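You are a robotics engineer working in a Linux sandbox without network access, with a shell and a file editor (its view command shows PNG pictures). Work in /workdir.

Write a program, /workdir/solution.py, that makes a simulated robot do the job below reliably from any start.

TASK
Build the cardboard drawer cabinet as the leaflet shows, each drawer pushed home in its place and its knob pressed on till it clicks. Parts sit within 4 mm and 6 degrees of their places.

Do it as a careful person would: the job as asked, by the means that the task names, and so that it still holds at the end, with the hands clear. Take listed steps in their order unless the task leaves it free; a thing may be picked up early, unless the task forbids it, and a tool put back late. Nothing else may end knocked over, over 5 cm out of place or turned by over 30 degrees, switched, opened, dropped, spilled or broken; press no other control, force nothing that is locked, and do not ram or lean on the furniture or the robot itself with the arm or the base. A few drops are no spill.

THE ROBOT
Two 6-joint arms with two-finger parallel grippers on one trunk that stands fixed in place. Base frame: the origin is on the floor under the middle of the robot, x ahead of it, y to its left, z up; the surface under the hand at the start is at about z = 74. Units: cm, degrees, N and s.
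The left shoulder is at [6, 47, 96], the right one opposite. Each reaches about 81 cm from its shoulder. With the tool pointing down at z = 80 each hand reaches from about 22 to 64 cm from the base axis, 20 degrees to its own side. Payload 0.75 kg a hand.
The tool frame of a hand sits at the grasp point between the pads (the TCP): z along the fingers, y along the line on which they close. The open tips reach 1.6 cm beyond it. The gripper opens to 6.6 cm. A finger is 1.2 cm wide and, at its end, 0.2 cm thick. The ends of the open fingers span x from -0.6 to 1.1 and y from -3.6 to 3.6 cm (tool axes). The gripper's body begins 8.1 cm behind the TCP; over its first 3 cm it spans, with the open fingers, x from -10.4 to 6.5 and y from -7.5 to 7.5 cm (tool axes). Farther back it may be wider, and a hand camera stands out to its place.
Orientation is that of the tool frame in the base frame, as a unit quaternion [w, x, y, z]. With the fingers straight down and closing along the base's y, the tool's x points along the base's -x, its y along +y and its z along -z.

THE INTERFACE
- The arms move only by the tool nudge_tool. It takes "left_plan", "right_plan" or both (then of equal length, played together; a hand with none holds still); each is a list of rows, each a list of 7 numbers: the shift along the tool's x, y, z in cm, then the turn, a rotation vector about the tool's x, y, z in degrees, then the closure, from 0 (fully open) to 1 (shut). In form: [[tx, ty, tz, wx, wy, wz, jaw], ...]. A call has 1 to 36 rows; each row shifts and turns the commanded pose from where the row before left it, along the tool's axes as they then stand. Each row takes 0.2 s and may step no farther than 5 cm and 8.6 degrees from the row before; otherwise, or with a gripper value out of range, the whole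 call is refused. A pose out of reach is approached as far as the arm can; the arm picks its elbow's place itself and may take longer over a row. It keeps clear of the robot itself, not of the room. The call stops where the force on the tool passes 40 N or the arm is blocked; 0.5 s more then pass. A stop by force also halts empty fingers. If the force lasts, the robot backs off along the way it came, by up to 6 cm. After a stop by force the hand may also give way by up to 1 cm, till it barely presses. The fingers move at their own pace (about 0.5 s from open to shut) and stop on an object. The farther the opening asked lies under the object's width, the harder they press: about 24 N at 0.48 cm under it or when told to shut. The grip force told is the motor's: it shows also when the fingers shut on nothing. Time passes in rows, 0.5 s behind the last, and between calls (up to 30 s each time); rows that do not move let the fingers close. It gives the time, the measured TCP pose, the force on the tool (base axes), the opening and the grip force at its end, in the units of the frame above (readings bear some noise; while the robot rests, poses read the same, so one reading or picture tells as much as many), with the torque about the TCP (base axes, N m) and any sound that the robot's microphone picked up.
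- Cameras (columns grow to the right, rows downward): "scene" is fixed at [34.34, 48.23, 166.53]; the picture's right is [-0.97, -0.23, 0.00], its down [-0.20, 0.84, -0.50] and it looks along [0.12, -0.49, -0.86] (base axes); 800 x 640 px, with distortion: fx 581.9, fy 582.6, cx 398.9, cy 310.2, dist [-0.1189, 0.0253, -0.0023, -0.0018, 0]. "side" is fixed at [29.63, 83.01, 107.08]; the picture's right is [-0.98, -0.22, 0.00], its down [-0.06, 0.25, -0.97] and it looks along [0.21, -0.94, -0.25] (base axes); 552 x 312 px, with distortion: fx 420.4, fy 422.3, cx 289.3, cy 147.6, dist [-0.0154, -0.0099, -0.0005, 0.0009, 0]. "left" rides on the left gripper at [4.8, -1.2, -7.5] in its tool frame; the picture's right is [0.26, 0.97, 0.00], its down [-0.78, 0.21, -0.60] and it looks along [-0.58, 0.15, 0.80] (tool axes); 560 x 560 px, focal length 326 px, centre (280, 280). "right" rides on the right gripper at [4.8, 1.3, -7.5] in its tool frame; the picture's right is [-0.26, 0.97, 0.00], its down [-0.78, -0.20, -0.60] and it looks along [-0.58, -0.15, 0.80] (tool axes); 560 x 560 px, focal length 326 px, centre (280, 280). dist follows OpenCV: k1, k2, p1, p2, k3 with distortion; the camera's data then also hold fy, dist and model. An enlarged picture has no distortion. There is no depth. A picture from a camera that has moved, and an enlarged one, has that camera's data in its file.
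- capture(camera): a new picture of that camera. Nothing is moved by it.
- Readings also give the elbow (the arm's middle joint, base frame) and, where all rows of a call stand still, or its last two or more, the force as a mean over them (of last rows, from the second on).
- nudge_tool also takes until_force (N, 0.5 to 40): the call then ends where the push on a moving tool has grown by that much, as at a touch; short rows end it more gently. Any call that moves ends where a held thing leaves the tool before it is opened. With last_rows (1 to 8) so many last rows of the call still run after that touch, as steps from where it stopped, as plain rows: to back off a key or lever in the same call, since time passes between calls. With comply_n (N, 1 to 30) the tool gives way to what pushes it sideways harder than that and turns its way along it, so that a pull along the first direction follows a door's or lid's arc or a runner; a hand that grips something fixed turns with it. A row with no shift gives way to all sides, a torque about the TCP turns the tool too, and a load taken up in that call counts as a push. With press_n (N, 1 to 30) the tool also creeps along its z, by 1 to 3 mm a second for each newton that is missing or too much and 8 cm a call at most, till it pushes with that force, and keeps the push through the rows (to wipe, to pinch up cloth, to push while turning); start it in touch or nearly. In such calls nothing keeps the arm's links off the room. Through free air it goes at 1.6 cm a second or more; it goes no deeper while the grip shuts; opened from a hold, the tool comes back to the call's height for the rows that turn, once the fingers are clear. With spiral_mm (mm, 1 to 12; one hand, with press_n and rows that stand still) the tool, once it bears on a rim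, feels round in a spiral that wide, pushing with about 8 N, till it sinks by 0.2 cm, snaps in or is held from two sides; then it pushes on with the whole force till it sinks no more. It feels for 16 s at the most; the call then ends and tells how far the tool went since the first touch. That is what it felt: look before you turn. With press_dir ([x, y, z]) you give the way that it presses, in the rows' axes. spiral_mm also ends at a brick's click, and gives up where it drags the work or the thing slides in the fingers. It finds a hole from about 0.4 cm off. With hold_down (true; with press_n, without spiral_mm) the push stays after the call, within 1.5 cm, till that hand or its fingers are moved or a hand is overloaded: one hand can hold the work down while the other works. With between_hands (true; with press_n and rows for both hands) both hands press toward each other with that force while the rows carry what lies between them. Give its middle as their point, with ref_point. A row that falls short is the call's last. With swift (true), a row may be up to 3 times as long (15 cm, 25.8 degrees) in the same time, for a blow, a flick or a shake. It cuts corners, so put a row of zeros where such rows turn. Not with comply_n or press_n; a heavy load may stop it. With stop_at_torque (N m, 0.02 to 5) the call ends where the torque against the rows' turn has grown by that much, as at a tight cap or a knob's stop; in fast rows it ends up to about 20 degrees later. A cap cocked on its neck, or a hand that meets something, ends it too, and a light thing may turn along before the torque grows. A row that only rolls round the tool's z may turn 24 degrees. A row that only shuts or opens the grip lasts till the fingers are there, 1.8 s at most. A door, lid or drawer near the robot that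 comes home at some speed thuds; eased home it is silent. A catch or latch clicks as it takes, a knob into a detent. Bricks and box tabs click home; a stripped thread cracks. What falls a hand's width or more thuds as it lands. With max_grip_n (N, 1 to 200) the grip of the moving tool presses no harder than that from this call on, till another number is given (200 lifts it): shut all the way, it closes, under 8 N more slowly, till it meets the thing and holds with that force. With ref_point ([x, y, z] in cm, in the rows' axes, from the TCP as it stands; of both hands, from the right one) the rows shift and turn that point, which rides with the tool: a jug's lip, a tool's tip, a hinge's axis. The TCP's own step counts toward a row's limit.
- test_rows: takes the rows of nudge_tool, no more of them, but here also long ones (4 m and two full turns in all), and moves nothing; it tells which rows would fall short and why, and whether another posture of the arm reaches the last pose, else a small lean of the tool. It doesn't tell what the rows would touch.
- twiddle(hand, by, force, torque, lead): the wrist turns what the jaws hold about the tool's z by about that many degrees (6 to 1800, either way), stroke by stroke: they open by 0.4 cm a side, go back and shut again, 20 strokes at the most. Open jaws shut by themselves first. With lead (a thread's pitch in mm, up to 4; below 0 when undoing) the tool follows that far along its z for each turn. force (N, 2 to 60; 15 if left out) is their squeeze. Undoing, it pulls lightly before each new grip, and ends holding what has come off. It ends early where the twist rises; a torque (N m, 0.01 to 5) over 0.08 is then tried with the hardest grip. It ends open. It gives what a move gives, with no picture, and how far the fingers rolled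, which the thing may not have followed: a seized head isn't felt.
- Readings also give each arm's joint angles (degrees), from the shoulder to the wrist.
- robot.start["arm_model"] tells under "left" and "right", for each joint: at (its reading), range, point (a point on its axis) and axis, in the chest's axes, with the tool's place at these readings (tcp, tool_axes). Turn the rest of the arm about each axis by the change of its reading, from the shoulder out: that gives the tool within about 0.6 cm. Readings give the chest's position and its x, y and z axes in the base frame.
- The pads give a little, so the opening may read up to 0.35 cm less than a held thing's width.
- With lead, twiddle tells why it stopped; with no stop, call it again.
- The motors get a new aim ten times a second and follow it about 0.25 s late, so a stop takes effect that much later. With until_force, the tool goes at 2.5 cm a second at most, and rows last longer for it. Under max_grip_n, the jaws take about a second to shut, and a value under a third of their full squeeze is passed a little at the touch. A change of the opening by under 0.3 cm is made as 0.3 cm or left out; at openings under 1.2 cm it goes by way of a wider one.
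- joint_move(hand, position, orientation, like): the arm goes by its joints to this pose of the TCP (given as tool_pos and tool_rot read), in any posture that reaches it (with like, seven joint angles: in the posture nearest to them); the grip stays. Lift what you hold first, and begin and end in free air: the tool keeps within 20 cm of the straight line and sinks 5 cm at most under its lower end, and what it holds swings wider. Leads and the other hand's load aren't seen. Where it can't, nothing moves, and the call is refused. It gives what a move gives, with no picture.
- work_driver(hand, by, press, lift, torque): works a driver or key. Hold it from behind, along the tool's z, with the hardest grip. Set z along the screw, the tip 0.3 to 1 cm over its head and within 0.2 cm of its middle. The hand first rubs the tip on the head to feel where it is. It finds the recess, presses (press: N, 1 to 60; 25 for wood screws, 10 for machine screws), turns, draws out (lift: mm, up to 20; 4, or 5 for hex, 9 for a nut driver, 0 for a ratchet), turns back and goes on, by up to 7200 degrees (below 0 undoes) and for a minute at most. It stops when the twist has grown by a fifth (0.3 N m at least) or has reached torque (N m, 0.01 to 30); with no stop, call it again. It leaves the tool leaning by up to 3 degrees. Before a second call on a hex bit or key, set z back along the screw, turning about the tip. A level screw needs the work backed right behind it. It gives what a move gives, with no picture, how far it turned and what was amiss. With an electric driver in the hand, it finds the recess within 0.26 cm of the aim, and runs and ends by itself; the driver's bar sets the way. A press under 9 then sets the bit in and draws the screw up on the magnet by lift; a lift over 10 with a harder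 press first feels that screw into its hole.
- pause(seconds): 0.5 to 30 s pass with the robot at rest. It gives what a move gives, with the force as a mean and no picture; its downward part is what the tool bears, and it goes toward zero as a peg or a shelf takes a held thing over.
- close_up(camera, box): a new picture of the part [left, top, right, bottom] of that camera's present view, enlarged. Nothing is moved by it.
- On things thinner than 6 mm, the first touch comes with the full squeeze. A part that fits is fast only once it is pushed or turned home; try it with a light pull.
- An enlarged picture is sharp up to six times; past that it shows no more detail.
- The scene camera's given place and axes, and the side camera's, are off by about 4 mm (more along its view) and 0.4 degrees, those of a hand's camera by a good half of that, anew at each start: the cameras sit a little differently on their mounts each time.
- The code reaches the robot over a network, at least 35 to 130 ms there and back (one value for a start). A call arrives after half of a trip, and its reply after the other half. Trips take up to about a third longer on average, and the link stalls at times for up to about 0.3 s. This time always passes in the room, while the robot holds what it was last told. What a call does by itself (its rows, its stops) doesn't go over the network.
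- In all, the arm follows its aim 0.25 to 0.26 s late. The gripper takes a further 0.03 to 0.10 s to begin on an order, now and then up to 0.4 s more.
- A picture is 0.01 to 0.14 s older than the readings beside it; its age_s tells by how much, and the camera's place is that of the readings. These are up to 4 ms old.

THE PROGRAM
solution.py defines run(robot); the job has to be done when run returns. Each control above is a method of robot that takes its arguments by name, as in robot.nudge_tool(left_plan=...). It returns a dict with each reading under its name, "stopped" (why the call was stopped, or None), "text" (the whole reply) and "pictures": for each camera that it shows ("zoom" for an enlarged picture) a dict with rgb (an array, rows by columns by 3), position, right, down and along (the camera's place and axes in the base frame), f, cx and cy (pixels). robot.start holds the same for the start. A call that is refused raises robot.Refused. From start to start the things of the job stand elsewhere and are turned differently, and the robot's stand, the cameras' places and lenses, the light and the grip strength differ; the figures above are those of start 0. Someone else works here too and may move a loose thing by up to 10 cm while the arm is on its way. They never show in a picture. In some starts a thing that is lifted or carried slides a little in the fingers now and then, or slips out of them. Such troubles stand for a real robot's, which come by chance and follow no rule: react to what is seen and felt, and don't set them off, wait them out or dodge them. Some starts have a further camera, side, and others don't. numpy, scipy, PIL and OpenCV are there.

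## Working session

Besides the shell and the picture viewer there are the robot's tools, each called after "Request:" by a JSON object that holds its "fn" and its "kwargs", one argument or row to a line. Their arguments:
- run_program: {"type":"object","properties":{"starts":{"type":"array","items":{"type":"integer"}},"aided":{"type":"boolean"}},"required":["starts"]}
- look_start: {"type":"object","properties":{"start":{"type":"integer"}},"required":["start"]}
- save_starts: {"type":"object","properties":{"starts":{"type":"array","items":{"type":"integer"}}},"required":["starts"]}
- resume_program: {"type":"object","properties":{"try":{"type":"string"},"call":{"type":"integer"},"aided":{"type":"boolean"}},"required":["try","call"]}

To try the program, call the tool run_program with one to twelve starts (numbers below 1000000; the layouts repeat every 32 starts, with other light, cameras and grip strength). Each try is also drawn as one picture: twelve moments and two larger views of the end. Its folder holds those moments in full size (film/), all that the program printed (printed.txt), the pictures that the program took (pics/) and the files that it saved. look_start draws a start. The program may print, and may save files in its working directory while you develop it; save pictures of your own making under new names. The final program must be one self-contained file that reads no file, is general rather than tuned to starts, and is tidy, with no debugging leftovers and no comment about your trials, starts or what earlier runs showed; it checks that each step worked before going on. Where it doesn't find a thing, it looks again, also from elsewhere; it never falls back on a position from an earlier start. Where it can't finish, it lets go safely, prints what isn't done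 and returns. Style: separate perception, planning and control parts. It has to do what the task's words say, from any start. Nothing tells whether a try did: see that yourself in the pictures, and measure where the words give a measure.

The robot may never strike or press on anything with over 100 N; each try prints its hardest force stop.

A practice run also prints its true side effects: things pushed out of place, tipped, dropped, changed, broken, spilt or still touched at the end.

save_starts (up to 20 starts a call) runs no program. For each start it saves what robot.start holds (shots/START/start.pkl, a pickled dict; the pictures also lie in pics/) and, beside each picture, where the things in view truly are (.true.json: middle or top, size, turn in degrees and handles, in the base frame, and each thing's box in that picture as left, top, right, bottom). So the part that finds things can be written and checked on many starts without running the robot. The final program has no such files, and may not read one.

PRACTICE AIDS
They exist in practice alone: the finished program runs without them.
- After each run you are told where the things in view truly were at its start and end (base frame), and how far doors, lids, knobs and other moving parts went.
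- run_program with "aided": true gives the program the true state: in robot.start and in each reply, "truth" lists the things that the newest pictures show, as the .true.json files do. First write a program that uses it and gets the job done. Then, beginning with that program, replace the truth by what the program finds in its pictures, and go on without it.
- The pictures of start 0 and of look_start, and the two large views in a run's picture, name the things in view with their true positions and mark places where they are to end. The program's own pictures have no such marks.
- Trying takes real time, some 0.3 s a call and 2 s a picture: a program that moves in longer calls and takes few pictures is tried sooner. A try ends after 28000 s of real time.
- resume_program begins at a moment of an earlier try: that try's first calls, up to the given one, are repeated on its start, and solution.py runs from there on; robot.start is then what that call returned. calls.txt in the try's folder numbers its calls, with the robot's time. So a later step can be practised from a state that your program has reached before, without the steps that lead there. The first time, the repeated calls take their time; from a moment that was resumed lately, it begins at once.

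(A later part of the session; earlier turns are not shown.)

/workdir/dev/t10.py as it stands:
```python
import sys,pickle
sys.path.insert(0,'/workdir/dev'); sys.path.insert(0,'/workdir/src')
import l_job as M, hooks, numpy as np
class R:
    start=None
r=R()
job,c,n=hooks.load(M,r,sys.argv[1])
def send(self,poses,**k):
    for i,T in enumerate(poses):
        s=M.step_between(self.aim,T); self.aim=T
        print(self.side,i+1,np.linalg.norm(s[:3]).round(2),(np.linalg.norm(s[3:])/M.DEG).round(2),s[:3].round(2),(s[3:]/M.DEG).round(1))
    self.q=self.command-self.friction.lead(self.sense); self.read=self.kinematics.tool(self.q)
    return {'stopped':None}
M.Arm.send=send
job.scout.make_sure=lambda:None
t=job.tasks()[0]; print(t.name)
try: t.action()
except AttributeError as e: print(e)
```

```bash
cd /workdir; OMP_NUM_THREADS=1 python dev/t10.py runs/017_start14/ck_red_drawer_669.pkl | head -40; grep -A60 "^Traceback" runs/017_start14/log.txt | tail -3;  grep "STOP" runs/017_start14/log.txt | cut -c1-700
```

```text
fit the red drawer
right 1 14.99 14.36 [-7.97 11.99  4.19] [ -1.2 -14.3  -0.9]
right 2 10.84 12.03 [-5.55  8.54  3.71] [  2.8 -11.7   0.6]
right 3 6.36 9.82 [-3.16  5.15  1.98] [ 5.8 -7.8  1.5]
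right 4 2.05 8.08 [-1.2   1.66  0.05] [ 7.2 -3.1  1.8]
right 5 2.22 7.26 [ 0.34 -1.84 -1.2 ] [6.9 1.6 1.5]
right 6 5.42 7.64 [ 1.55 -5.01 -1.39] [4.9 5.8 0.6]
right 7 7.92 8.98 [ 2.39 -7.5  -0.83] [ 1.6  8.8 -0.8]
right 8 9.69 10.81 [ 2.85 -9.26 -0.19] [-2.4 10.2 -2.7]
right 9 10.86 12.79 [  3.14 -10.4   -0.19] [-6.4  9.9 -5. ]
right 10 11.59 14.72 [  3.68 -10.93  -1.17] [-9.8  8.  -7.5]
right 11 11.94 16.51 [  4.76 -10.54  -2.98] [-12.1   5.  -10.1]
right 12 11.88 18.08 [ 6.11 -8.85 -5.06] [-12.9   1.4 -12.6]
right 13 11.31 19.39 [ 6.98 -5.87 -6.69] [-12.2  -2.1 -14.9]
right 14 10.09 20.44 [ 6.57 -2.32 -7.3 ] [-10.2  -5.  -17. ]
right 15 8.15 21.19 [ 4.66  0.57 -6.66] [ -7.3  -6.8 -18.7]
right 16 5.51 21.65 [ 1.95  1.7  -4.86] [ -4.   -7.3 -20. ]
right 17 2.39 21.8 [-0.27  0.82 -2.24] [ -0.8  -6.6 -20.8]
right 18 1.81 21.66 [-0.91 -1.32  0.84] [  1.7  -4.8 -21.1]
right 19 5.27 21.21 [ 0.28 -3.37  4.05] [  3.3  -2.3 -20.8]
right 20 8.7 20.48 [ 2.56 -4.2   7.17] [  3.7   0.4 -20.1]
right 21 0.61 5.26 [0.44 0.2  0.37] [ 0.7  1.8 -4.9]
right 22 0.6 5.25 [0.42 0.23 0.36] [ 0.5  1.8 -4.9]
right 23 0.73 6.55 [0.49 0.31 0.45] [ 0.5  2.3 -6.1]
right 24 0.71 6.54 [0.45 0.34 0.44] [ 0.3  2.4 -6.1]
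right 25 0.69 6.53 [0.4  0.37 0.43] [ 0.1  2.4 -6.1]
right 26 0.67 6.52 [0.36 0.39 0.42] [-0.2  2.4 -6.1]
right 27 0.65 6.51 [0.31 0.4  0.41] [-0.4  2.4 -6. ]
right 28 0.63 6.49 [0.26 0.42 0.4 ] [-0.6  2.4 -6. ]
right 29 0.61 6.48 [0.22 0.42 0.39] [-0.8  2.3 -6. ]
right 30 0.59 6.47 [0.18 0.43 0.37] [-1.   2.2 -6. ]
right 31 0.57 6.46 [0.13 0.43 0.36] [-1.2  2.1 -6. ]
right 32 0.56 6.45 [0.09 0.42 0.35] [-1.4  2.  -6. ]
right 33 0.54 6.44 [0.06 0.41 0.34] [-1.6  1.9 -5.9]
right 34 0.52 6.43 [0.02 0.4  0.32] [-1.8  1.7 -5.9]
right 35 0.5 6.42 [-0.01  0.39  0.31] [-1.9  1.6 -5.9]
right 36 0.48 6.41 [-0.04  0.38  0.29] [-2.1  1.4 -5.9]
right 37 0.46 6.4 [-0.07  0.36  0.28] [-2.2  1.2 -5.9]
right 38 0.44 6.39 [-0.1   0.34  0.27] [-2.3  1.  -5.9]
right 39 0.43 6.38 [-0.12  0.32  0.25] [-2.4  0.8 -5.9]
Refused: row 1 steps farther than a row can; nothing moved

END t=874 calls=669 real=1657
   t=874 right STOP stopped in row 5 (right hand): the force on the tool passed its limit at 40 N (the readings are from after the stop); the commanded pose is now the measured one right hand out of reach, approached as far as the arm can: row 4 (row 4: the arm would meet the robot's body; short by 1.0 cm and 1.0 degrees) | stops so far: 1, the hardest at 40 N | stopped in row 5 (right hand): the force on the tool passed its limit at 40 N (the readings are from after the stop)Traceback (most recent call last):
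  File "/workdir/dev/t10.py", line 17, in <module>
    try: t.action()
         ~~~~~~~~^^
  File "/workdir/src/l_job.py", line 85, in fill
    stroke = self.carry(thing, lambda: self.planner.route_to_place(thing, place, self.shunned))
  File "/workdir/src/l_job.py", line 47, in carry
    self.skills.hand_over(thing, *strokes)
    ~~~~~~~~~~~~~~~~~~~~~^^^^^^^^^^^^^^^^^
  File "/workdir/src/k_skills.py", line 76, in hand_over
    self.motion.go(giver, giving.angles[1])
    ~~~~~~~~~~~~~~^^^^^^^^^^^^^^^^^^^^^^^^^
  File "/workdir/src/i_motion.py", line 47, in go
    if (taken and other.load is None) or not self.try_to_go(hand, angles, opening):
                                             ~~~~~~~~~~~~~~^^^^^^^^^^^^^^^^^^^^^^^
  File "/workdir/src/i_motion.py", line 37, in try_to_go
    self.watch(hand)
    ~~~~~~~~~~^^^^^^
  File "/workdir/src/i_motion.py", line 26, in watch
    raise Setback(f"the {hand.side} arm was stopped: {hand.arm.stopped}")
i_motion.Setback: the right arm was stopped: stopped in row 5 (right hand): the force on the tool passed its limit at 40 N (the readings are from after the stop); the commanded pose is now the measured one
```

```bash
cd /workdir; grep -h "out of reach" runs/*/log.txt runs/*/printed.txt | cut -c1-330 | sort | uniq | head -20; echo; grep -n -B3 -A3 "out of reach" runs/017_start14/log.txt | grep -v "#" | cut -c1-200 | head -40
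```

```text
   t=432 right   right hand out of reach, approached as far as the arm can: row 2 (row 2: the arm would meet the robot's body; short by 0.5 cm and 5.0 degrees)
   t=433 right   right hand out of reach, approached as far as the arm can: row 1 (row 1: the arm would meet the robot's body; short by 0.3 cm and 3.0 degrees)
   t=433 right   right hand out of reach, approached as far as the arm can: row 1 (row 1: the arm would meet the robot's body; short by 0.5 cm and 3.0 degrees)
   t=434 right   right hand out of reach, approached as far as the arm can: row 1 (row 1: the arm would meet the robot's body; short by 0.6 cm and 3.0 degrees)
   t=435 right   right hand out of reach, approached as far as the arm can: row 1 (row 1: the arm would meet the robot's body; short by 0.9 cm and 3.0 degrees)
   t=514 left   left hand out of reach, approached as far as the arm can: row 9 (row 9: the arm can't take that pose from this posture; short by 1.9 cm and 3.0 degrees) | stops so far: 4, the hardest at 40 N
   t=798 right   right hand out of reach, approached as far as the arm can: row 7 (row 7: the arm can't take that pose from this posture; short by 1.4 cm and 6.0 degrees)
   t=801 right   right hand out of reach, approached as far as the arm can: row 10 (row 10: joint 5 at its end (1 is at the shoulder); short by 0.8 cm and 1.0 degrees)
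   t=802 right   right hand out of reach, approached as far as the arm can: row 1 (row 1: joint 5 at its end (1 is at the shoulder); short by 3.3 cm and 5.0 degrees)
   t=848 right   right hand out of reach, approached as far as the arm can: row 1 (row 1: joint 2 at its end (1 is at the shoulder); short by 0.3 cm and 1.0 degrees)
   t=858 right   right hand out of reach, approached as far as the arm can: row 1 (row 1: joint 2 at its end (1 is at the shoulder); short by 0.4 cm and 0.0 degrees)
   t=860 right   right hand out of reach, approached as far as the arm can: row 1 (row 1: joint 2 at its end (1 is at the shoulder); short by 1.8 cm and 1.0 degrees)
   t=871 right   right hand out of reach, approached as far as the arm can: row 4 (row 4: the arm would meet the robot's body; short by 2.4 cm and 2.0 degrees)
   t=872 right   right hand out of reach, approached as far as the arm can: row 2 (row 2: the arm would meet the robot's body; short by 2.3 cm and 4.0 degrees)
   t=873 right   right hand out of reach, approached as far as the arm can: row 2 (row 2: the arm would meet the robot's body; short by 0.7 cm and 4.0 degrees)
   t=874 right STOP stopped in row 5 (right hand): the force on the tool passed its limit at 40 N (the readings are from after the stop); the commanded pose is now the measured one right hand out of reach, approached as far as the arm can: row 4 (row 4: the arm would meet the robot's body; short by 1.0 cm and 1.0 degrees) | stop

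1709:   t=848 right   right hand out of reach, approached as far as the arm can: row 1 (row 1: joint 2 at its end (1 is at the shoulder); short by 0.3 cm and 1.0 degrees)
1710-    settle 0.36 -> 0.71 in 6
1711-   advance from [ 0.62 -9.39  0.02  0.  ] call=650
--
1735-   advanced to [ 0.26 -7.84  0.17  0.  ] turn [ 2.3 -0.1  1. ] short 5.20
1736-   advance from [ 0.26 -7.84  0.17  0.  ] call=654
1737:   t=858 right   right hand out of reach, approached as far as the arm can: row 1 (row 1: joint 2 at its end (1 is at the shoulder); short by 0.4 cm and 0.0 degrees)
--
1761-   advanced to [ 0.09 -7.86  0.65  0.  ] turn [ 2.6 -0.9  1.9] short 5.27
1762:   t=860 right   right hand out of reach, approached as far as the arm can: row 1 (row 1: joint 2 at its end (1 is at the shoulder); short by 1.8 cm and 1.0 degrees)
--
1780:   t=871 right   right hand out of reach, approached as far as the arm can: row 4 (row 4: the arm would meet the robot's body; short by 2.4 cm and 2.0 degrees)
1781:   t=872 right   right hand out of reach, approached as far as the arm can: row 2 (row 2: the arm would meet the robot's body; short by 2.3 cm and 4.0 degrees)
1782:   t=873 right   right hand out of reach, approached as far as the arm can: row 2 (row 2: the arm would meet the robot's body; short by 0.7 cm and 4.0 degrees)
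1783:   t=874 right STOP stopped in row 5 (right hand): the force on the tool passed its limit at 40 N (the readings are from after the stop); the commanded pose is now the measured one right hand out
1784-    settle 1.29 -> 8.30 in 6
1785-!! SETBACK the right arm was stopped: stopped in row 5 (right hand): the force on the tool passed its limit at 40 N (the readings are from after the stop); the commanded pose is now the measured 
1786-  TRUTH plinth [52.0, -1.2, 75.7] -100.0 wall[ 9.7  0.1 11. ] y0 t178; wall[ 3.3  0.2 11. ] y0 t1; wall[-3.1  0.2 11. ] y0 t1; wall[-9.4  0.2 11. ] y0 t2; wall[ 9.6 -0.4  4.8] y0 t180; wall[ 0.1 
```

```bash
cd /workdir; sed -n 1,260p src/g_planner.py
```

```text
from e2_eyes import *  # dev

# =============================================================================
# Planning, part 1: free space, postures and paths
# Joint angles here are the true ones.
# =============================================================================

PLATFORM_FRONT, PLATFORM_TOP, FARTHEST = 16.5, 83.5, 78.0
TRAVEL_MARGIN = 2.0


class Room:
    """What an arm has to keep clear of: shapes, the table, the robot's own stand and the room's wall."""

    def __init__(self, obstacles, table, floor=TRAY_TOP, margin=0.0):
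        self.obstacles = [(shape, inverse(T), apply(T, shape.middle)) for shape, T in obstacles]
        self.table, self.floor, self.margin = table, floor, margin

    def clearance(self, balls):
        """For each set of balls its least distance from everything, as far as the travel margin."""
        centres, radii = balls[..., :3].reshape(-1, 3), balls[..., 3].ravel() + self.margin
        free = np.full(len(radii), TRAVEL_MARGIN)
        if self.table is not None:
            x, y, z = centres.T
            fixed = [z - self.floor, y - self.table.right, FARTHEST - x, np.maximum(x - PLATFORM_FRONT, z - PLATFORM_TOP)]
            free = np.minimum(free, np.min(fixed, axis=0) - radii)
        low, high = centres.min(0), centres.max(0)
        for shape, back, middle in self.obstacles:
            if np.linalg.norm(middle - middle.clip(low, high)) < shape.radius + radii.max() + TRAVEL_MARGIN:
                local = apply(back, centres)
                near = np.flatnonzero(np.maximum(local - shape.high, shape.low - local).max(1) - radii < free)
                if len(near):
                    free[near] = np.minimum(free[near], shape.clearance(local[near]) - radii[near])
        return free.reshape(balls.shape[:-1]).min(-1)


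def placed_balls(poses, balls):
    centres = np.einsum("mij,nj->mni", poses[:, :3, :3], balls[:, :3]) + poses[:, None, :3, 3]
    return np.concatenate([centres, np.broadcast_to(balls[:, 3:], (*centres.shape[:2], 1))], axis=2)


def arm_balls(hand, angles, opening, load=()):
    """For each posture the balls round the hand, the forearm and the load's points (tool axes)."""
    poses, joints, _ = hand.arm.kinematics.chain(np.atleast_2d(angles))
    own = np.vstack([hand_balls(hand.side, round(opening, 1)), np.pad(np.reshape(load, (-1, 3)), ((0, 0), (0, 1)))])
    forearm = joints[:, 2, None] + np.linspace(0, 0.85, 6)[:, None] * (joints[:, 3] - joints[:, 2])[:, None]
    return np.concatenate([placed_balls(poses, own), np.pad(forearm, ((0, 0), (0, 0), (0, 1)), constant_values=3.8)], axis=1)


def swept_balls(side, poses, opening):
    """The hand's balls along straight lines between tool poses of one orientation."""
    places = np.concatenate([np.linspace(a, b, 2 + int(np.linalg.norm(b - a) / 0.8)) for a, b in itertools.pairwise(poses[:, :3, 3])])
    steps = np.repeat(poses[:1], len(places), axis=0)
    steps[:, :3, 3] = places
    return placed_balls(steps, hand_balls(side, round(opening, 1)))


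def strain(hand, angles):
    """How awkward postures are: near a joint's end, with a straight wrist or with much roll; inf where impossible."""
    reading = angles - hand.parent.offsets
    slack = np.minimum(reading - JOINT_LOW, JOINT_HIGH - reading) / DEG
    cost = (np.maximum(1 - slack / 18, 0) ** 2).sum(-1) + np.maximum(2 - np.abs(reading[..., 4]) / (11 * DEG), 0) ** 2
    cost += 0.4 * (reading[..., 3] / (90 * DEG)) ** 2 + 0.1 * (reading[..., 5] / (90 * DEG)) ** 2 + 0.2 * (reading[..., 4] < 0)
    return np.where(np.nan_to_num(slack.min(-1), nan=-1) > 0, cost, np.inf)


def postures(hand, poses):
    """For ways of a few tool poses each (..., k, 4, 4): the angles at each pose, and the way's strain."""
    angles = np.stack([hand.arm.kinematics.solve(poses, flipped) for flipped in (False, True)])
    jumps = np.nan_to_num(np.abs(np.diff(angles, axis=-2))).max((-1, -2), initial=0) > 60 * DEG
    costs = np.where(jumps, np.inf, strain(hand, angles).max(-1))
    return np.where((costs[0] <= costs[1])[..., None, None], angles[0], angles[1]), costs.min(0)


def find_path(hand, room, start, goal, opening, load=()):
    """Postures after the start that lead to the goal on straight joint moves; None if there is no such path."""
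    kinematics = hand.arm.kinematics
    ends = kinematics.tool([start, goal])[:, :3, 3]
    at_ends = room.clearance(arm_balls(hand, [start, goal], opening, load))

    def passable(a, b):
        angles = np.linspace(a, b, 2 + int((np.abs(b - a) * [55, 55, 45, 20, 25, 12]).sum() / 1.6))
        away = np.linalg.norm(kinematics.tool(angles)[:, None, :3, 3] - ends, axis=2)
        needed = np.minimum(TRAVEL_MARGIN - 0.1, (at_ends - 0.12 + 0.15 * away).min(1))
        return np.all(room.clearance(arm_balls(hand, angles, opening, load)) >= needed)

    if passable(start, goal):
        return [goal]
    rng = np.random.default_rng(0)
    nodes = [start, goal]
    for q in (start, goal):
        T = kinematics.tool(q)
        ways_out = [lifted(T, (0, 0, h)) for h in (3, 7, 12, 18)] + [lifted(T @ shift(z=-d), (0, 0, h)) for d in (4, 9) for h in (0, 6)]
        nodes += [kinematics.nearest(W, q) for W in ways_out] + [q - a * DEG * np.eye(6)[1] for a in (8, 20, 35)]
    for scatter in (0.4, 1.0, 2.0):
        share = rng.uniform(size=(30, 1))
        drawn = start + share * (goal - start) + scatter * DEG * (rng.normal(size=(30, 6)) * [20, 14, 16, 14, 20, 25] - [0, 22, 0, 0, 0, 0])
        extra = [q for q in nodes[2:] + list(drawn) if np.all((q > JOINT_LOW) & (q < JOINT_HIGH))]
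        nodes = nodes[:2] + [q for q in extra if room.clearance(arm_balls(hand, q, opening, load))[0] > min(at_ends.min(), 1.0)]
        lengths = np.linalg.norm((np.array(nodes)[:, None] - nodes) * [1, 1, 0.8, 0.4, 0.5, 0.3], axis=2) + 0.05
        checked = set()
        for _ in range(150):
            before = csgraph.dijkstra(lengths, indices=0, return_predecessors=True)[1]
            if before[1] < 0:
                break
            chain = [1]
            while chain[0] != 0:
                chain.insert(0, before[chain[0]])
            for edge in itertools.pairwise(chain):
                if edge not in checked and not passable(nodes[edge[0]], nodes[edge[1]]):
                    lengths[edge] = lengths[edge[::-1]] = 0
                    break
                checked.add(edge)
            else:
                return [nodes[i] for i in chain[1:]]
    return None


# =============================================================================
# Planning, part 2: which hand takes a part how, and by which route it gets to its place
# =============================================================================

HOVER, HANDOVER_COST, REGRASP_COST = 5.0, 4.0, 6.0


@dataclass(eq=False)
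class Stroke:
    """A hand's straight way to a grasp on a part that is at a pose, with the joint angles at the way's points."""

    hand: Hand
    grasp: Grasp
    part: np.ndarray
    angles: np.ndarray
    cost: float
    entry: list = None
    lift: float = 0.0


@dataclass(eq=False)
class Step:
    """One move of a route: "pick", "hand over" (with the giver's stroke first), "put down" or "fit"."""

    action: str
    strokes: list

    @property
    def cost(self):
        return sum(stroke.cost for stroke in self.strokes)


def tightness(clearance):
    return math.inf if clearance < 0.05 else 2.0 * max(1 - clearance / 0.7, 0) ** 2


def lift_for(kind, T, obstacles):
    """How far a part has to go straight up to be clear of its neighbours."""
    points = apply(T, kind.points)
    tops = [points[:, 2].min() + 2.0]
    for shape, other in obstacles:
        corners = apply(other, shape.vertices)
        if np.linalg.norm(points[:, None, :2] - corners[::1 + len(corners) // 40, :2], axis=2).min() < 4.5:
            tops.append(corners[:, 2].max())
    return min(max(tops) - points[:, 2].min() + 1.5, 7.5)


def picks(hand, kind, T, obstacles, table, grasps=None):
    """The strokes by which the hand can take up a part that rests at T, the least strained first."""
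    grasps = grasps or kind.grasps
    lift = lift_for(kind, T, obstacles)
    at = T @ np.array([grasp.pose for grasp in grasps])
    ways = np.stack([at @ shift(z=-HOVER), at, shift(z=lift) @ at], axis=1)
    angles, costs = postures(hand, ways)
    costs += [grasp.cost for grasp in grasps]
    floor = min(apply(T, kind.shape.vertices)[:, 2].min(), TRAY_TOP) - 0.1
    room, own = Room(obstacles, table, floor), Room([(kind.shape, T)], None)
    for i in np.argsort(costs)[: np.isfinite(costs).sum()]:
        if placed_balls(at[i : i + 1], hand_balls(hand.side, 1.0))[0, :, 2].min() < floor:
            continue
        coming, going = swept_balls(hand.side, ways[i, :2], grasps[i].opening), swept_balls(hand.side, ways[i, 1:], grasps[i].width)
        clearance = room.clearance(np.concatenate([coming, going])).min()
        if clearance > 0.05 and own.clearance(coming).min() > -0.07 and room.clearance(arm_balls(hand, angles[i], 1.0)[:, -6:]).min() > 0:
            yield Stroke(hand, grasps[i], T, angles[i], costs[i] + tightness(clearance), lift=lift)


def fittings(hand, place, base, obstacles, table, grasps=None):
    """The strokes by which the hand can bring a part into its place on a host at base, the least strained first."""
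    kind = place.kind
    options = list(itertools.product(range(len(place.entries)), kind.symmetries if grasps else kind.symmetries[:1], grasps or kind.grasps))
    at = np.array([place.pose @ S @ grasp.pose for _, S, grasp in options])
    shifts = np.array([[pose(point) for point in entry] for entry in place.entries])[[n for n, _, _ in options]]
    ways = base @ shifts @ at[:, None]
    ways = np.concatenate([ways, ways[:, -1:] @ shift(z=-HOVER)], axis=1)
    angles, costs = postures(hand, ways)
    costs += [grasp.cost + 0.7 * n for n, _, grasp in options]
    room = Room(obstacles, table, TRAY_TOP - 0.2)
    for i in np.argsort(costs)[: np.isfinite(costs).sum()]:
        n, S, grasp = options[i]
        clearance = room.clearance(swept_balls(hand.side, ways[i, -2:], grasp.opening)).min()
        if clearance > 0.05:
            clearance = min(clearance, room.clearance(swept_balls(hand.side, ways[i, :-1], grasp.width)).min())
        if clearance > 0.05 and room.clearance(arm_balls(hand, angles[i], 1.0)[:, -6:]).min() > 0:
            for S, twin in [(S, grasp)] if grasps else kind.twins[grasp]:
                yield Stroke(hand, twin, place.pose @ S, angles[i], costs[i] + tightness(clearance), entry=place.entries[n])


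@functools.cache
def turns_in_air():
    ups = [v for v in itertools.product((-1, 0, 1), repeat=3) if any(v)]
    tipped = [inverse(frame((0, 0, 0), up, np.cross(up, (0.3, 0.5, 0.8)))) for up in ups]
    return np.array([turn(Z, yaw) @ T for T in tipped for yaw in range(0, 360, 24)])


@functools.lru_cache(maxsize=4000)
def link_costs(kind, grasp):
    """Rough costs of getting from a grasp to each of the kind's grasps: in the air, and by way of the table."""
    relative = inverse(grasp.pose) @ kind.grasp_poses
    apart = np.degrees(np.arccos(relative[:, 2, 2].clip(-1, 1)))
    in_air = np.where(apart > 50, HANDOVER_COST + ((apart - 115) / 70) ** 2, np.inf)
    giver = Room([(hand_shape(round(opening, 1)), np.eye(4)) for opening in (grasp.width, grasp.opening)] + [(CAMERA_SHAPE, np.eye(4))], None)
    for opening in {other.opening for other in kind.grasps}:
        same = np.flatnonzero(np.isfinite(in_air) & [other.opening == opening for other in kind.grasps])
        if len(same):
            clearances = giver.clearance(placed_balls(relative[same], hand_balls("right", round(opening - 0.7, 1))))
            in_air[same] += [tightness(c / 2) for c in clearances]
    by_table = np.full(len(relative), np.inf)
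    for rest in kind.rests:
        first, second = np.degrees(np.arccos(-(rest @ grasp.pose)[2, 2].clip(-1, 1))), np.degrees(np.arccos(-(rest @ kind.grasp_poses)[:, 2, 2].clip(-1, 1)))
        if first < 76 and is_steady(kind, rest):
            by_table = np.minimum(by_table, np.where(second < 76, REGRASP_COST + (first / 50) ** 2 + (second / 50) ** 2, np.inf))
    return in_air + kind.grasp_costs, by_table + kind.grasp_costs


def is_steady(kind, rest):
    """Whether a part can be left like that: not a panel on its edge, and not the back where it can't be pinched."""
    return kind is not BACK and (kind is not WALL or abs(rest[2, 0]) > 0.9)


def eyes_round(target, distance, azimuths, elevations):
    return np.array([target + distance * (direction(a) * math.cos(e * DEG) + Z * math.sin(e * DEG)) for a in azimuths for e in elevations])


def share_shown(shape, T, eye, bodies):
    """How much of the shape shows from the eye past the bodies, as a share of the square round it."""
    middle = apply(T, shape.middle)
    sight = frame(middle, middle - eye, -Z + 0.01 * X)
    rays = apply(sight, np.mgrid[-1:1:16j, -1:1:16j, 0:0:1j].reshape(3, -1).T * shape.radius) - eye
    reach = shape.cast(apply(inverse(T), eye), rays @ T[:3, :3])[0]
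    hits = rays[np.isfinite(reach)] * reach[np.isfinite(reach), None]
    return np.sum(~hidden(hits, [(body, shift(*-eye) @ at) for body, at in bodies])) / len(rays)


class Planner:
    def __init__(self, world):
        self.world = world
        self.hands = list(world.hands.values())

    def other(self, hand):
        return self.hands[1 - self.hands.index(hand)]

    def path(self, hand, goal, opening=None):
```

```bash
cd /workdir; sed -n '/== red drawer t=791/,/^Traceback/p' runs/017_start14/log.txt | grep -v "^   #" | cut -c1-200 | head -70; grep -E "TRUTH|BELIEF|^==" runs/017_start14/log.txt | sed -n '24,45p' | sed 's/wall\[[^]]*\] y[-0-9]* t[0-9]*; //g' | cut -c1-260
```

```text
== red drawer t=791 call=606 real=1474
  route pick r w0.48 tilt15 c0.1 | fit r w0.48 tilt74 c0.8 0.5s
 pick red drawer  t=791 call=606 real=1474
    settle 0.24 -> 0.15 in 2
    settle 0.16 -> 0.06 in 1
  close_on right red drawer  t=804 call=614 real=1487
    shut 0.36 of 0.48 off [-0.06  0.   -0.11]
  route fit r w0.48 tilt74 c0.8 0.4s
 fit red drawer red drawer  t=807 call=617 real=1492
  post_watcher  red drawer  t=818 call=619 real=1508
    watcher ['left', 'right'] [36. 22. 97.]
    settle 0.31 -> 0.05 in 1
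    settle 0.09 -> 0.08 in 2
   advance from [-0.06 -9.47  0.4   0.  ] call=632
   advanced to [-0.2  -7.7   0.49  0.  ] turn [-0.  -0.2  0.5] short 4.92
   advance from [-0.2  -7.7   0.49  0.  ] call=636
      surprise 40
   advanced to [ 0.13 -6.02  0.5   0.  ] turn [ 0.8  1.  11.1] short 3.68
   t=848 right   right hand out of reach, approached as far as the arm can: row 1 (row 1: joint 2 at its end (1 is at the shoulder); short by 0.3 cm and 1.0 degrees)
    settle 0.36 -> 0.71 in 6
   advance from [ 0.62 -9.39  0.02  0.  ] call=650
   advanced to [ 0.26 -7.84  0.17  0.  ] turn [ 2.3 -0.1  1. ] short 5.20
   advance from [ 0.26 -7.84  0.17  0.  ] call=654
   t=858 right   right hand out of reach, approached as far as the arm can: row 1 (row 1: joint 2 at its end (1 is at the shoulder); short by 0.4 cm and 0.0 degrees)
   advanced to [ 0.09 -7.86  0.65  0.  ] turn [ 2.6 -0.9  1.9] short 5.27
   t=860 right   right hand out of reach, approached as far as the arm can: row 1 (row 1: joint 2 at its end (1 is at the shoulder); short by 1.8 cm and 1.0 degrees)
      surprise 34
   t=871 right   right hand out of reach, approached as far as the arm can: row 4 (row 4: the arm would meet the robot's body; short by 2.4 cm and 2.0 degrees)
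   t=872 right   right hand out of reach, approached as far as the arm can: row 2 (row 2: the arm would meet the robot's body; short by 2.3 cm and 4.0 degrees)
   t=873 right   right hand out of reach, approached as far as the arm can: row 2 (row 2: the arm would meet the robot's body; short by 0.7 cm and 4.0 degrees)
   t=874 right STOP stopped in row 5 (right hand): the force on the tool passed its limit at 40 N (the readings are from after the stop); the commanded pose is now the measured one right hand out of r
    settle 1.29 -> 8.30 in 6
!! SETBACK the right arm was stopped: stopped in row 5 (right hand): the force on the tool passed its limit at 40 N (the readings are from after the stop); the commanded pose is now the measured one t
  TRUTH plinth [52.0, -1.2, 75.7] -100.0 wall[ 9.7  0.1 11. ] y0 t178; wall[ 3.3  0.2 11. ] y0 t1; wall[-3.1  0.2 11. ] y0 t1; wall[-9.4  0.2 11. ] y0 t2; wall[ 9.6 -0.4  4.8] y0 t180; wall[ 0.1 -0.4 
  BELIEF deck[0.01 0.67 0.03] green[-0.11 -0.06  0.13] back[ 0.01  0.61 -0.02] roof[0.22 1.26 0.02] blue[ 0.04 -0.14  0.09]
== red drawer t=874 call=669 real=1647
  route hand over r w0.48 tilt41 c0.1,l w0.25 tilt77 c0.1F[35. -9. 95.] | hand over l w0.25 tilt30 c0.2,r w0.48 tilt64 c0.2[ 37. -10.  93.] | fit r w0.48 tilt64 c0.9 4.4s
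 hand_over red drawer   t=874 call=669 real=1651
  TRUTH plinth [52.0, -1.2, 75.7] -100.0 wall[ 9.7  0.1 11. ] y0 t178; wall[ 3.3  0.2 11. ] y0 t1; wall[-3.1  0.2 11. ] y0 t1; wall[-9.4  0.2 11. ] y0 t2; wall[ 9.6 -0.4  4.8] y0 t180; wall[ 0.1 -0.4 
  BELIEF deck[0.01 0.67 0.03] green[-0.11 -0.06  0.13] back[ 0.01  0.61 -0.02] roof[0.22 1.26 0.02] blue[ 0.04 -0.14  0.09]
Traceback (most recent call last):
== upper wall 2 t=438 call=318 real=851
  TRUTH plinth [50.4, -1.8, 75.7] -90.0 back[-0.1  4.5  7.9] y0 t0; deck[ 0.  -0.8  8.1] y0 t0
  BELIEF deck[ 0.01  0.01 -0.02] back[ 0.01  0.03 -0.03]
== upper wall 3 t=481 call=354 real=941
  TRUTH plinth [50.4, -1.8, 75.7] -90.0 back[-0.1  4.5  7.9] y0 t0; deck[ 0.  -0.7  8.1] y0 t0
  BELIEF deck[ 0.07  0.05 -0.03] back[-0.04  0.03 -0.02]
== upper wall 4 t=520 call=390 real=1026
  TRUTH plinth [50.4, -1.8, 75.7] -90.0 back[-0.1  4.5  7.9] y0 t0; deck[ 0.  -0.7  8.1] y0 t0
  BELIEF deck[ 0.02  0.05 -0.01] back[-0.02  0.01 -0.02]
== roof t=582 call=439 real=1116
  TRUTH plinth [50.4, -1.8, 75.7] -90.0 back[-0.1  4.4  7.9] y1 t0; deck[ 0.  -0.8  8.1] y0 t0; roof[-0.1 -0.2 14.8] y1 t0
  BELIEF deck[ 0.04 -0.   -0.01] back[-0.02 -0.05 -0.02] roof[ 0.03 -0.14 -0.05]
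== blue drawer t=628 call=480 real=1185
  TRUTH plinth [50.4, -1.8, 75.7] -90.0 back[-0.1  4.4  7.9] y1 t0; deck[ 0.  -0.8  8.1] y0 t0; roof[-0.1 -0.2 14.8] y1 t0; blue[-5.  -3.9  4.6] y1 t90
  BELIEF deck[-0.01  0.02 -0.01] back[-0.03 -0.04 -0.02] roof[-0.03 -0.11 -0.01] blue[-0.17 -2.75  0.05]
== push blue drawer home t=678 call=516 real=1276
  TRUTH plinth [50.4, -1.8, 75.7] -90.0 back[-0.1  4.4  7.9] y1 t0; deck[ 0.  -0.8  8.1] y0 t0; roof[-0.1 -0.2 14.8] y1 t0; blue[-4.7 -1.3  4.6] y1 t90
  BELIEF deck[-0.01  0.03 -0.01] back[-0.04 -0.04 -0.02] roof[-0.16 -0.08  0.01] blue[ 0.04 -0.13  0.09]
== green drawer t=711 call=545 real=1333
  TRUTH plinth [50.4, -1.8, 75.7] -90.0 back[-0.1  4.4  7.9] y1 t0; deck[ 0.  -0.8  8.1] y0 t0; roof[-0.1 -0.2 14.8] y1 t0; blue[-4.7 -1.3  4.6] y1 t90; green[ 4.6 -4.   4.6] y0 t90
  BELIEF deck[ 0.01  0.02 -0.  ] green[-0.18 -2.97  0.05] back[-0.05 -0.07 -0.02] roof[-0.06 -0.12  0.01] blue[ 0.04 -0.14  0.09]
```

```bash
cd /workdir; cat src/b_parts.py
```

```text
from a_geometry import *  # dev

# =============================================================================
# The kit and the robot's hands: shapes, grasps and the leaflet's steps
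# The cabinet's axes: x to the right as seen from its front, y to its back, z up.
# =============================================================================

WOOD, CARD, DRAWER_CARD = (208, 184, 146), (146, 114, 76), (192, 165, 124)
WHITE, ORANGE, TEAL, DARK = (213, 214, 216), (190, 140, 98), (90, 126, 113), (38, 38, 40)
FRONTS = {"blue": (46, 93, 187), "green": (57, 139, 75), "red": (182, 53, 48), "yellow": (232, 191, 44), "white": WHITE}

TABLE_TOP, TRAY_TOP = 74.0, 74.6
FULL_OPENING, FINGERTIP = 6.6, np.array([0.3, 0.0, 1.57])
LOWER_FLOOR, UPPER_FLOOR, WALL_HEIGHT = 2.0, 8.2, 5.6
LOWER_WALLS, UPPER_WALLS = (-9.6, 0.0, 9.6), (-9.6, -3.2, 3.2, 9.6)
RAIL_SPAN, BACK_LINE, DECK_SHIFT, PEG_LENGTH, RACK_PITCH = (-4.535, 3.63), 4.48, -0.74, 0.72, 3.9
GENTLY = 4.0
HALF_TURNS = [np.eye(4), turn(X, 180), turn(Y, 180), turn(Z, 180)]


def finger_tips(opening):
    """The tapered ends of both fingers."""
    solids = []
    for s in (-1, 1):
        y = opening / 2 + 0.05
        tip = [(-0.17, s * y, 1.57), (0.82, s * y, 1.57), (0.82, s * (y + 0.08), 1.57), (-0.17, s * (y + 0.08), 1.57)]
        root = [(-2.05, s * (y + 0.5), -3.86), (1.9, s * (y + 0.5), -3.86), (2.03, s * (y + 2.08), -3.86), (-2.05, s * (y + 2.08), -3.86)]
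        solids.append(loft([tip, root], DARK))
    return solids


@functools.lru_cache(maxsize=200)
def hand_shape(opening):
    """A hand without its own small camera."""
    roots = [box((-2.6, 2.9), (s * (opening / 2 + 0.45), s * (opening / 2 + 2.7)), (-8.1, -3.8), DARK) for s in (-1, 1)]
    body = [box((-2.8, 2.8), (-7.5, 7.5), (-11, -8.1), DARK), box((-3, 3), (-3, 3), (-23, -11), DARK), box((-10.8, -3), (-2.4, 2.4), (-14.5, -9), DARK)]
    return Shape(finger_tips(opening) + roots + body)


CAMERA_SHAPE = Shape([box((2.8, 6.6), (-2.5, 2.5), (-9.8, -6.9), DARK)])
LINK_SHAPE = Shape([box((-3.4, 3.4), (-3.4, 3.4), (-3, 33), DARK)])


@functools.lru_cache(maxsize=200)
def hand_balls(side, opening):
    """Balls (x, y, z, radius) that enclose a hand; those far from the tips carry a safety margin."""
    balls = []
    for z in (1.45, 1.1, 0.7, 0.2, -0.4, -1.1, -1.9, -2.8, -3.8, -5.0, -6.3, -7.5):
        back = min(1.57 - z, 6.2)
        inner, radius = opening / 2 + 0.06 * back, 0.11 + 0.155 * back
        low, high = -0.4 - 0.34 * back + radius, 0.9 + 0.2 * back + 0.9 * (z < -4) - radius
        balls += [(x, s * (inner + radius), z, radius) for x in np.linspace(low, high, 4 if z > 0 else 3) for s in (-1, 1)]
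    body = [(x, y, -9.55, 1.75) for x in (-1.3, 1.3) for y in np.linspace(-6.1, 6.1, 6)]
    body += [(0, 0, -13, 3.0), (0, 0, -16.5, 3.4), (0, 0, -20, 4.0), (-5, 0, -13, 1.8)]
    body += [(x, y, z, 1.8) for x, z in ((-7.1, -11.9), (-9.2, -11.0)) for y in (-1, 1)]
    across = 1.25 if side == "right" else -1.25
    body += [(5.3, across, -8.2, 1.3), (3.6, across, -9, 1.0)]
    return np.vstack([balls, np.array(body) + [0, 0, 0, 0.6]])


@dataclass(eq=False)
class Grasp:
    """The tool's pose in a part's axes, the width between the fingers, their opening before, and how poor a choice it is."""

    pose: np.ndarray
    width: float
    opening: float
    cost: float
    squeeze: float = 200.0


def pinches(tip, closing, approach, tilts, width, cost=0.0, gap=0.9, rise=0.0, squeeze=200.0):
    """Grasps with the fingertips at a point and the hand swung about the closing line; rise lifts tilted tips off a floor."""
    grasps = []
    for tilt, way in itertools.product(tilts, (1, -1)):
        point = np.array(tip) - approach * rise * abs(math.sin(tilt * DEG))
        T = frame(point, rotation(closing * tilt * DEG) @ approach, way * closing) @ pose(-FINGERTIP)
        grasps.append(Grasp(T, width, min(width + 2 * gap, FULL_OPENING), cost + (tilt / 60) ** 2, squeeze))
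    return grasps


class Model:
    """A thing to look for: its shape, the sides that can point up when it rests, and the moves after which it looks much the same."""

    def __init__(self, name, solids, ups, lookalikes=()):
        self.name, self.shape = name, Shape(solids)
        self.rests = [self.resting(unit(up)) for up in ups]
        self.lookalikes = [pose(self.shape.middle) @ move @ pose(-self.shape.middle) for move in lookalikes]
        points = np.concatenate([np.linspace(a, b, 2 + int(np.linalg.norm(b - a))) for a, b in self.shape.ends])
        self.points = points[np.unique(np.round(points / 0.9), axis=0, return_index=True)[1]]

    def resting(self, up):
        """The pose in which it rests over the origin of a level top."""
        T = inverse(frame(self.shape.middle, up, Y if abs(up[1]) < 0.8 else np.cross(up, X)))
        return shift(z=-apply(T, self.shape.vertices)[:, 2].min()) @ T


class Kind(Model):
    """A sort of part, with its grasps, the turns that leave it the same, and the side that tells it from its look-alikes."""

    def __init__(self, name, solids, grasps, ups, lookalikes=(), telling=Z, symmetries=(np.eye(4),)):
        super().__init__(name, solids, ups, lookalikes)
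        self.telling, self.symmetries = telling, list(symmetries)
        self.grasps = [replace(g, pose=S @ g.pose) for g in grasps if self.leaves_room(g) for S in self.symmetries]
        distinct = np.unique([np.round(g.pose, 2).ravel() + 0.0 for g in self.grasps], axis=0, return_index=True)[1]
        self.grasps = [self.grasps[i] for i in sorted(distinct)]
        self.grasp_poses = np.array([g.pose for g in self.grasps])
        self.grasp_costs = np.array([g.cost for g in self.grasps])
        twins = [np.abs((inverse(S) @ self.grasp_poses)[:, None] - self.grasp_poses).sum((2, 3)).argmin(1) for S in self.symmetries]
        self.twins = {grasp: [(S, self.grasps[twin[i]]) for S, twin in zip(self.symmetries, twins)] for i, grasp in enumerate(self.grasps)}

    def leaves_room(self, grasp):
        balls = hand_balls("right", grasp.opening)
        return np.all(self.shape.clearance(apply(grasp.pose, balls[:, :3])) > balls[:, 3] - 0.05)


def rail(inner, outward, base, height, axis, span):
    """A strip beside a slot, chamfered toward it; a height below 0 hangs down."""
    top, outer = base + height, inner + 0.41 * outward
    outline = [(inner, base), (outer, base), (outer, top), (outer - 0.17 * outward, top), (inner, top - math.copysign(0.38, height))]
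    return prism(outline, axis, span, WOOD)


def slots(middles, base, height, axis=1, span=RAIL_SPAN):
    return [rail(middle + 0.335 * s, s, base, height, axis, span) for middle in middles for s in (-1, 1)]


def wall_slots(middles, floor):
    return slots(middles, floor, 1.1) + [rail(-5.045, -1, floor, 0.84, 0, (x - 0.3, x + 0.3)) for x in middles]


def plinth_kind():
    solids = [box((-10.6, 10.6), (-5.655, 5.655), (0.3, LOWER_FLOOR), WOOD), *wall_slots(LOWER_WALLS, LOWER_FLOOR)]
    solids.append(rail(BACK_LINE + 0.335, 1, LOWER_FLOOR, 1.41, 0, (-10, 10)))
    for s in (-1, 1):
        solids.append(rail(BACK_LINE - 0.335, -1, LOWER_FLOOR, 1.41, 0, (1.3 * s, 8.28 * s)))
        solids.append(rail(10 * s, s, LOWER_FLOOR, 1.1, 1, (BACK_LINE - 0.3, BACK_LINE + 0.3)))
    return Kind("plinth", solids, pinches((0, 0.1, LOWER_FLOOR + 0.08), X, -Z, range(-40, 41, 10), 1.49, rise=0.7), [Z], [turn(Z, 180)])


def panel_kind(name, length, height, places):
    """A wall or the back: x across its thickness, y along it."""
    grasps = []
    for y in places:
        grasps += pinches((0, y, height / 2 - 1.9), X, -Z, range(-60, 61, 15), 0.6, 0.25 * y)
    grasps += pinches((0, length / 2 - 2.2, 0), X, -Y, (-30, 0, 30), 0.6, 1.0)
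    if height < FULL_OPENING - 0.6:
        grasps += [g for y in (0, 2.4) for g in pinches((-0.18, y, 0), Z, -X, (-15, 0, 15), height, 2 + 0.3 * y, rise=0.5, squeeze=GENTLY)]
    solids = [fluted(box((-0.3, 0.3), (-length / 2, length / 2), (-height / 2, height / 2), CARD), 2)]
    return Kind(name, solids, grasps, [Z, X], symmetries=HALF_TURNS)


def deck_kind():
    solids = [fluted(box((-10.5, 10.5), (DECK_SHIFT - 4.8, DECK_SHIFT + 4.8), (0, 0.6), CARD), 1), *wall_slots(UPPER_WALLS, 0.6), *slots(LOWER_WALLS, 0, -0.7)]
    grasps = []
    for x in UPPER_WALLS:
        grasps += pinches((x, DECK_SHIFT, 0.68), X, -Z, range(-45, 46, 15), 1.49, 0.5 * abs(x) - 1.6, rise=0.7)
    for x in LOWER_WALLS:
        grasps += pinches((x, DECK_SHIFT, -0.08), X, Z, (-20, 0, 20), 1.49, 1 + 0.3 * abs(x), rise=0.7)
    for s in (-1, 1):
        grasps += [g for x in (-6.4, 6.4) for g in pinches((x, DECK_SHIFT + 2.8 * s, 0.3), Z, -s * Y, (-30, 0, 30), 0.6, 2.0)]
    return Kind("deck", solids, grasps, [Z, -Z], [turn(Z, 180)])


def roof_kind():
    solids = [fluted(box((-10.6, 10.6), (-5.66, 5.66), (0, 0.6), CARD, ends=WHITE), 1), box((-4.14, 4.14), (-0.67, 0.67), (1.6, 2.65), ORANGE)]
    solids += [box((2.53 * s, 3.46 * s), (-0.53, 0.53), (0.6, 1.6), ORANGE) for s in (-1, 1)]
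    solids += slots(UPPER_WALLS, 0, -0.7) + slots([BACK_LINE], 0, -0.7, 0, (-10, 10))
    grasps = pinches((0, 0, 1.45), Y, -Z, range(-60, 61, 10), 1.34)
    for s in (-1, 1):
        grasps += pinches((3.2 * s, -0.5, -0.08), X, Z, (-20, 0, 20), 1.49, 2.0, rise=0.7)
        grasps += pinches((6.4 * s, -3.6, 0.3), Z, Y, (-30, 0, 30), 0.6, 2.5)
    return Kind("roof", solids, grasps, [Z, (0, 0.35, -1), (0, -0.35, -1)], [turn(Z, 180)], -Z)


def drawer_kind(colour, width):
    """A drawer's origin is at the foot of its peg."""
    half, body = width / 2, width / 2 - 0.47
    rear = [(body, 8.1), (body - 0.3, 8.4), (0.3 - body, 8.4), (-body, 8.1)]
    solids = [box((-half, half), (0, 0.34), (-2.58, 2.58), FRONTS[colour]), prism([(-body, 0.34), (body, 0.34), *rear], 2, (-2.6, -2.35), DRAWER_CARD)]
    solids += [box((s * body, s * (body - 0.25)), (0.34, 8.1), (-2.35, 1.8), DRAWER_CARD) for s in (-1, 1)]
    solids += [prism(rear, 2, (-2.6, 1.8), DRAWER_CARD), lathe([(0.24, 0), (0.24, 0.58), (0.16, PEG_LENGTH)], ORANGE, 10).placed(turn(X, 90))]
    grasps = []
    for roll in range(-60, 91, 30):
        grasps += pinches((0, -0.08, 0), rotation(Y * roll * DEG) @ X, Y, (-40, -30, -15, 0, 15, 30, 40), 0.48, abs(roll) / 150, gap=0.7, rise=0.6)
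    grasps += [g for x in (0, -0.3 * width, 0.3 * width) for g in pinches((x, 0.17, 0.9), Y, -Z, (-30, 0, 30), 0.34, 2.0, gap=0.7)]
    grasps += pinches((0, 8.25, 0.2), Y, -Z, (-30, 0, 30), 0.3, 2.0, gap=0.7)
    for s in (-1, 1):
        grasps += pinches((s * (body - 0.125), 4.2, 0.2), X, -Z, range(-45, 46, 15), 0.25, 1.5, gap=0.7)
        grasps += pinches((s * (body - 1.6), 4.2, -0.4), Z, -s * X, range(-45, 46, 15), 4.4, 4.0, squeeze=GENTLY)
    if width < FULL_OPENING - 0.6:
        for tip, approach in (((0, 4.2, -0.6), Z), ((0, 4.2, -0.2), -Z), ((0, 6.2, -0.4), -Y)):
            grasps += pinches(tip, X, approach, range(-45, 46, 15), 2 * body, 4.0, squeeze=GENTLY)
    lookalikes = [turn(Y, angle) for angle in ((90, 180, 270) if width < FULL_OPENING else (180,))]
    return Kind(colour + " drawer", solids, grasps, [-Y, Z, (0, -0.1, -1), (1, -0.06, 0), (-1, -0.06, 0)], lookalikes)


def knob_kind():
    """A knob's origin is at the mouth of its hole."""
    solids = [lathe([(0.61, 0), (0.61, 0.93)], ORANGE, 16), lathe([(0.86, 0.93), (0.86, 1.65), (0.78, 1.82), (0.61, 1.9)], ORANGE, 16)]
    grasps = []
    for tilt in range(0, 136, 15):
        approach = rotation(X * tilt * DEG) @ -Z
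        grasps += pinches(1.3 * Z + 0.55 * approach, X, approach, [0], 1.72, (tilt / 60) ** 2, gap=0.7)
    for tilt in (90, 135, 180):
        approach = rotation(X * tilt * DEG) @ -Z
        grasps += pinches(0.3 * Z + 0.4 * approach, X, approach, [0], 1.22, 2.0, gap=0.7)
    return Kind("knob", solids, grasps, [Z, -Z, Y], [turn(X, 180)], X, [turn(Z, a) for a in range(0, 360, 30)])


PLINTH, DECK, ROOF, KNOB = plinth_kind(), deck_kind(), roof_kind(), knob_kind()
WALL, BACK = panel_kind("wall", 9.0, WALL_HEIGHT, (0, 1.7, 3.3)), panel_kind("back", 19.8, 11.8, (0, 2.5, 5))
DRAWERS = {colour: drawer_kind(colour, 8.7 if colour in ("blue", "green") else 5.5) for colour in FRONTS}
RACKED = [(WALL, shift(RACK_PITCH * n, 0, WALL_HEIGHT / 2)) for n in range(-3, 4)] + [(BACK, shift(0, 10, 5.9) @ turn(Z, 90))]
RACK = Model("rack", [solid.placed(T) for kind, T in RACKED for solid in kind.shape.solids], [Z], [shift(RACK_PITCH), shift(-RACK_PITCH)])


@dataclass(eq=False)
class Place:
    """Where a part belongs, in the axes of the part that it sits on (the host; None for the plinth).
    Each entry is a way in, as shifts from that pose: where it begins, where to look, the last point in free air, and where the hand lets go."""

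    name: str
    kind: Kind
    pose: np.ndarray
    entries: list
    host: "Place" = None

    @property
    def host_pose(self):
        """The host's pose on the plinth."""
        return np.eye(4) if self.host is None else self.host.host_pose @ self.host.pose


def leaflet():
    """The places in the order of the leaflet's steps."""
    def walls(level, xs, floor, host):
        entry = [(0, -2.5, 7.0), (0, -0.6, 2.8), (0, -0.08, 1.6), (0, -0.08, 0)]
        return [Place(f"{level} wall {n + 1}", WALL, shift(x, -0.42, floor + WALL_HEIGHT / 2), [entry], host) for n, x in enumerate(xs)]

    def drawer(colour, x, floor, host):
        entries = [[(0, -11.5, 2.5), (0, -10.4, 0.55), (0, -9.5, 0.45), (0, -short, 0.03)] for short in (2.8, 3.9)]
        return Place(colour + " drawer", DRAWERS[colour], shift(x, RAIL_SPAN[0] - 0.34, floor + 2.6), entries, host)

    back = Place("back", BACK, shift(0, BACK_LINE, LOWER_FLOOR + 5.9) @ turn(Z, 90), [[(0, 0, 5.5), (0, 0, 3.0), (0, 0, 1.8), (0, 0, 0)]])
    deck = Place("deck", DECK, shift(z=UPPER_FLOOR - 0.6), [[(0, -3.0, 5.0), (0, -0.7, 2.3), (0, -0.03, 1.1), (0, -0.03, 0)]])
    roof = Place("roof", ROOF, shift(z=UPPER_FLOOR + WALL_HEIGHT), [[(0, 0, 4.5), (0, 0, 2.3), (0, 0, 1.1), (0, -0.05, 0)]])
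    drawers = [drawer(colour, x, LOWER_FLOOR, None) for colour, x in (("blue", -4.8), ("green", 4.8))]
    drawers += [drawer(colour, x, 0.6, deck) for colour, x in (("red", -6.4), ("yellow", 0), ("white", 6.4))]
    entry = [(0, -5.0, 1.0), (0, -2.4, 0), (0, -PEG_LENGTH - 0.3, 0), (0, 0, 0)]
    knobs = [Place(colour + " knob", KNOB, turn(X, 90), [entry], host) for colour, host in zip(FRONTS, drawers)]
    return [back, *walls("lower", LOWER_WALLS, LOWER_FLOOR, None), deck, *walls("upper", UPPER_WALLS, 0.6, deck), roof, *drawers, *knobs]


LEAFLET = leaflet()
PUSHES = pinches((0, 0, 0), X, Y, range(-60, 61, 10), 2.8, gap=0, rise=0.55)
HOLDS = [g for x in (-6.4, -3.2, 0, 3.2, 6.4) for a in range(0, 180, 30) for g in pinches((x, -3.2, 0.6), direction(a), -Z, range(-40, 41, 20), 0.0, gap=0, rise=0.5)]
```

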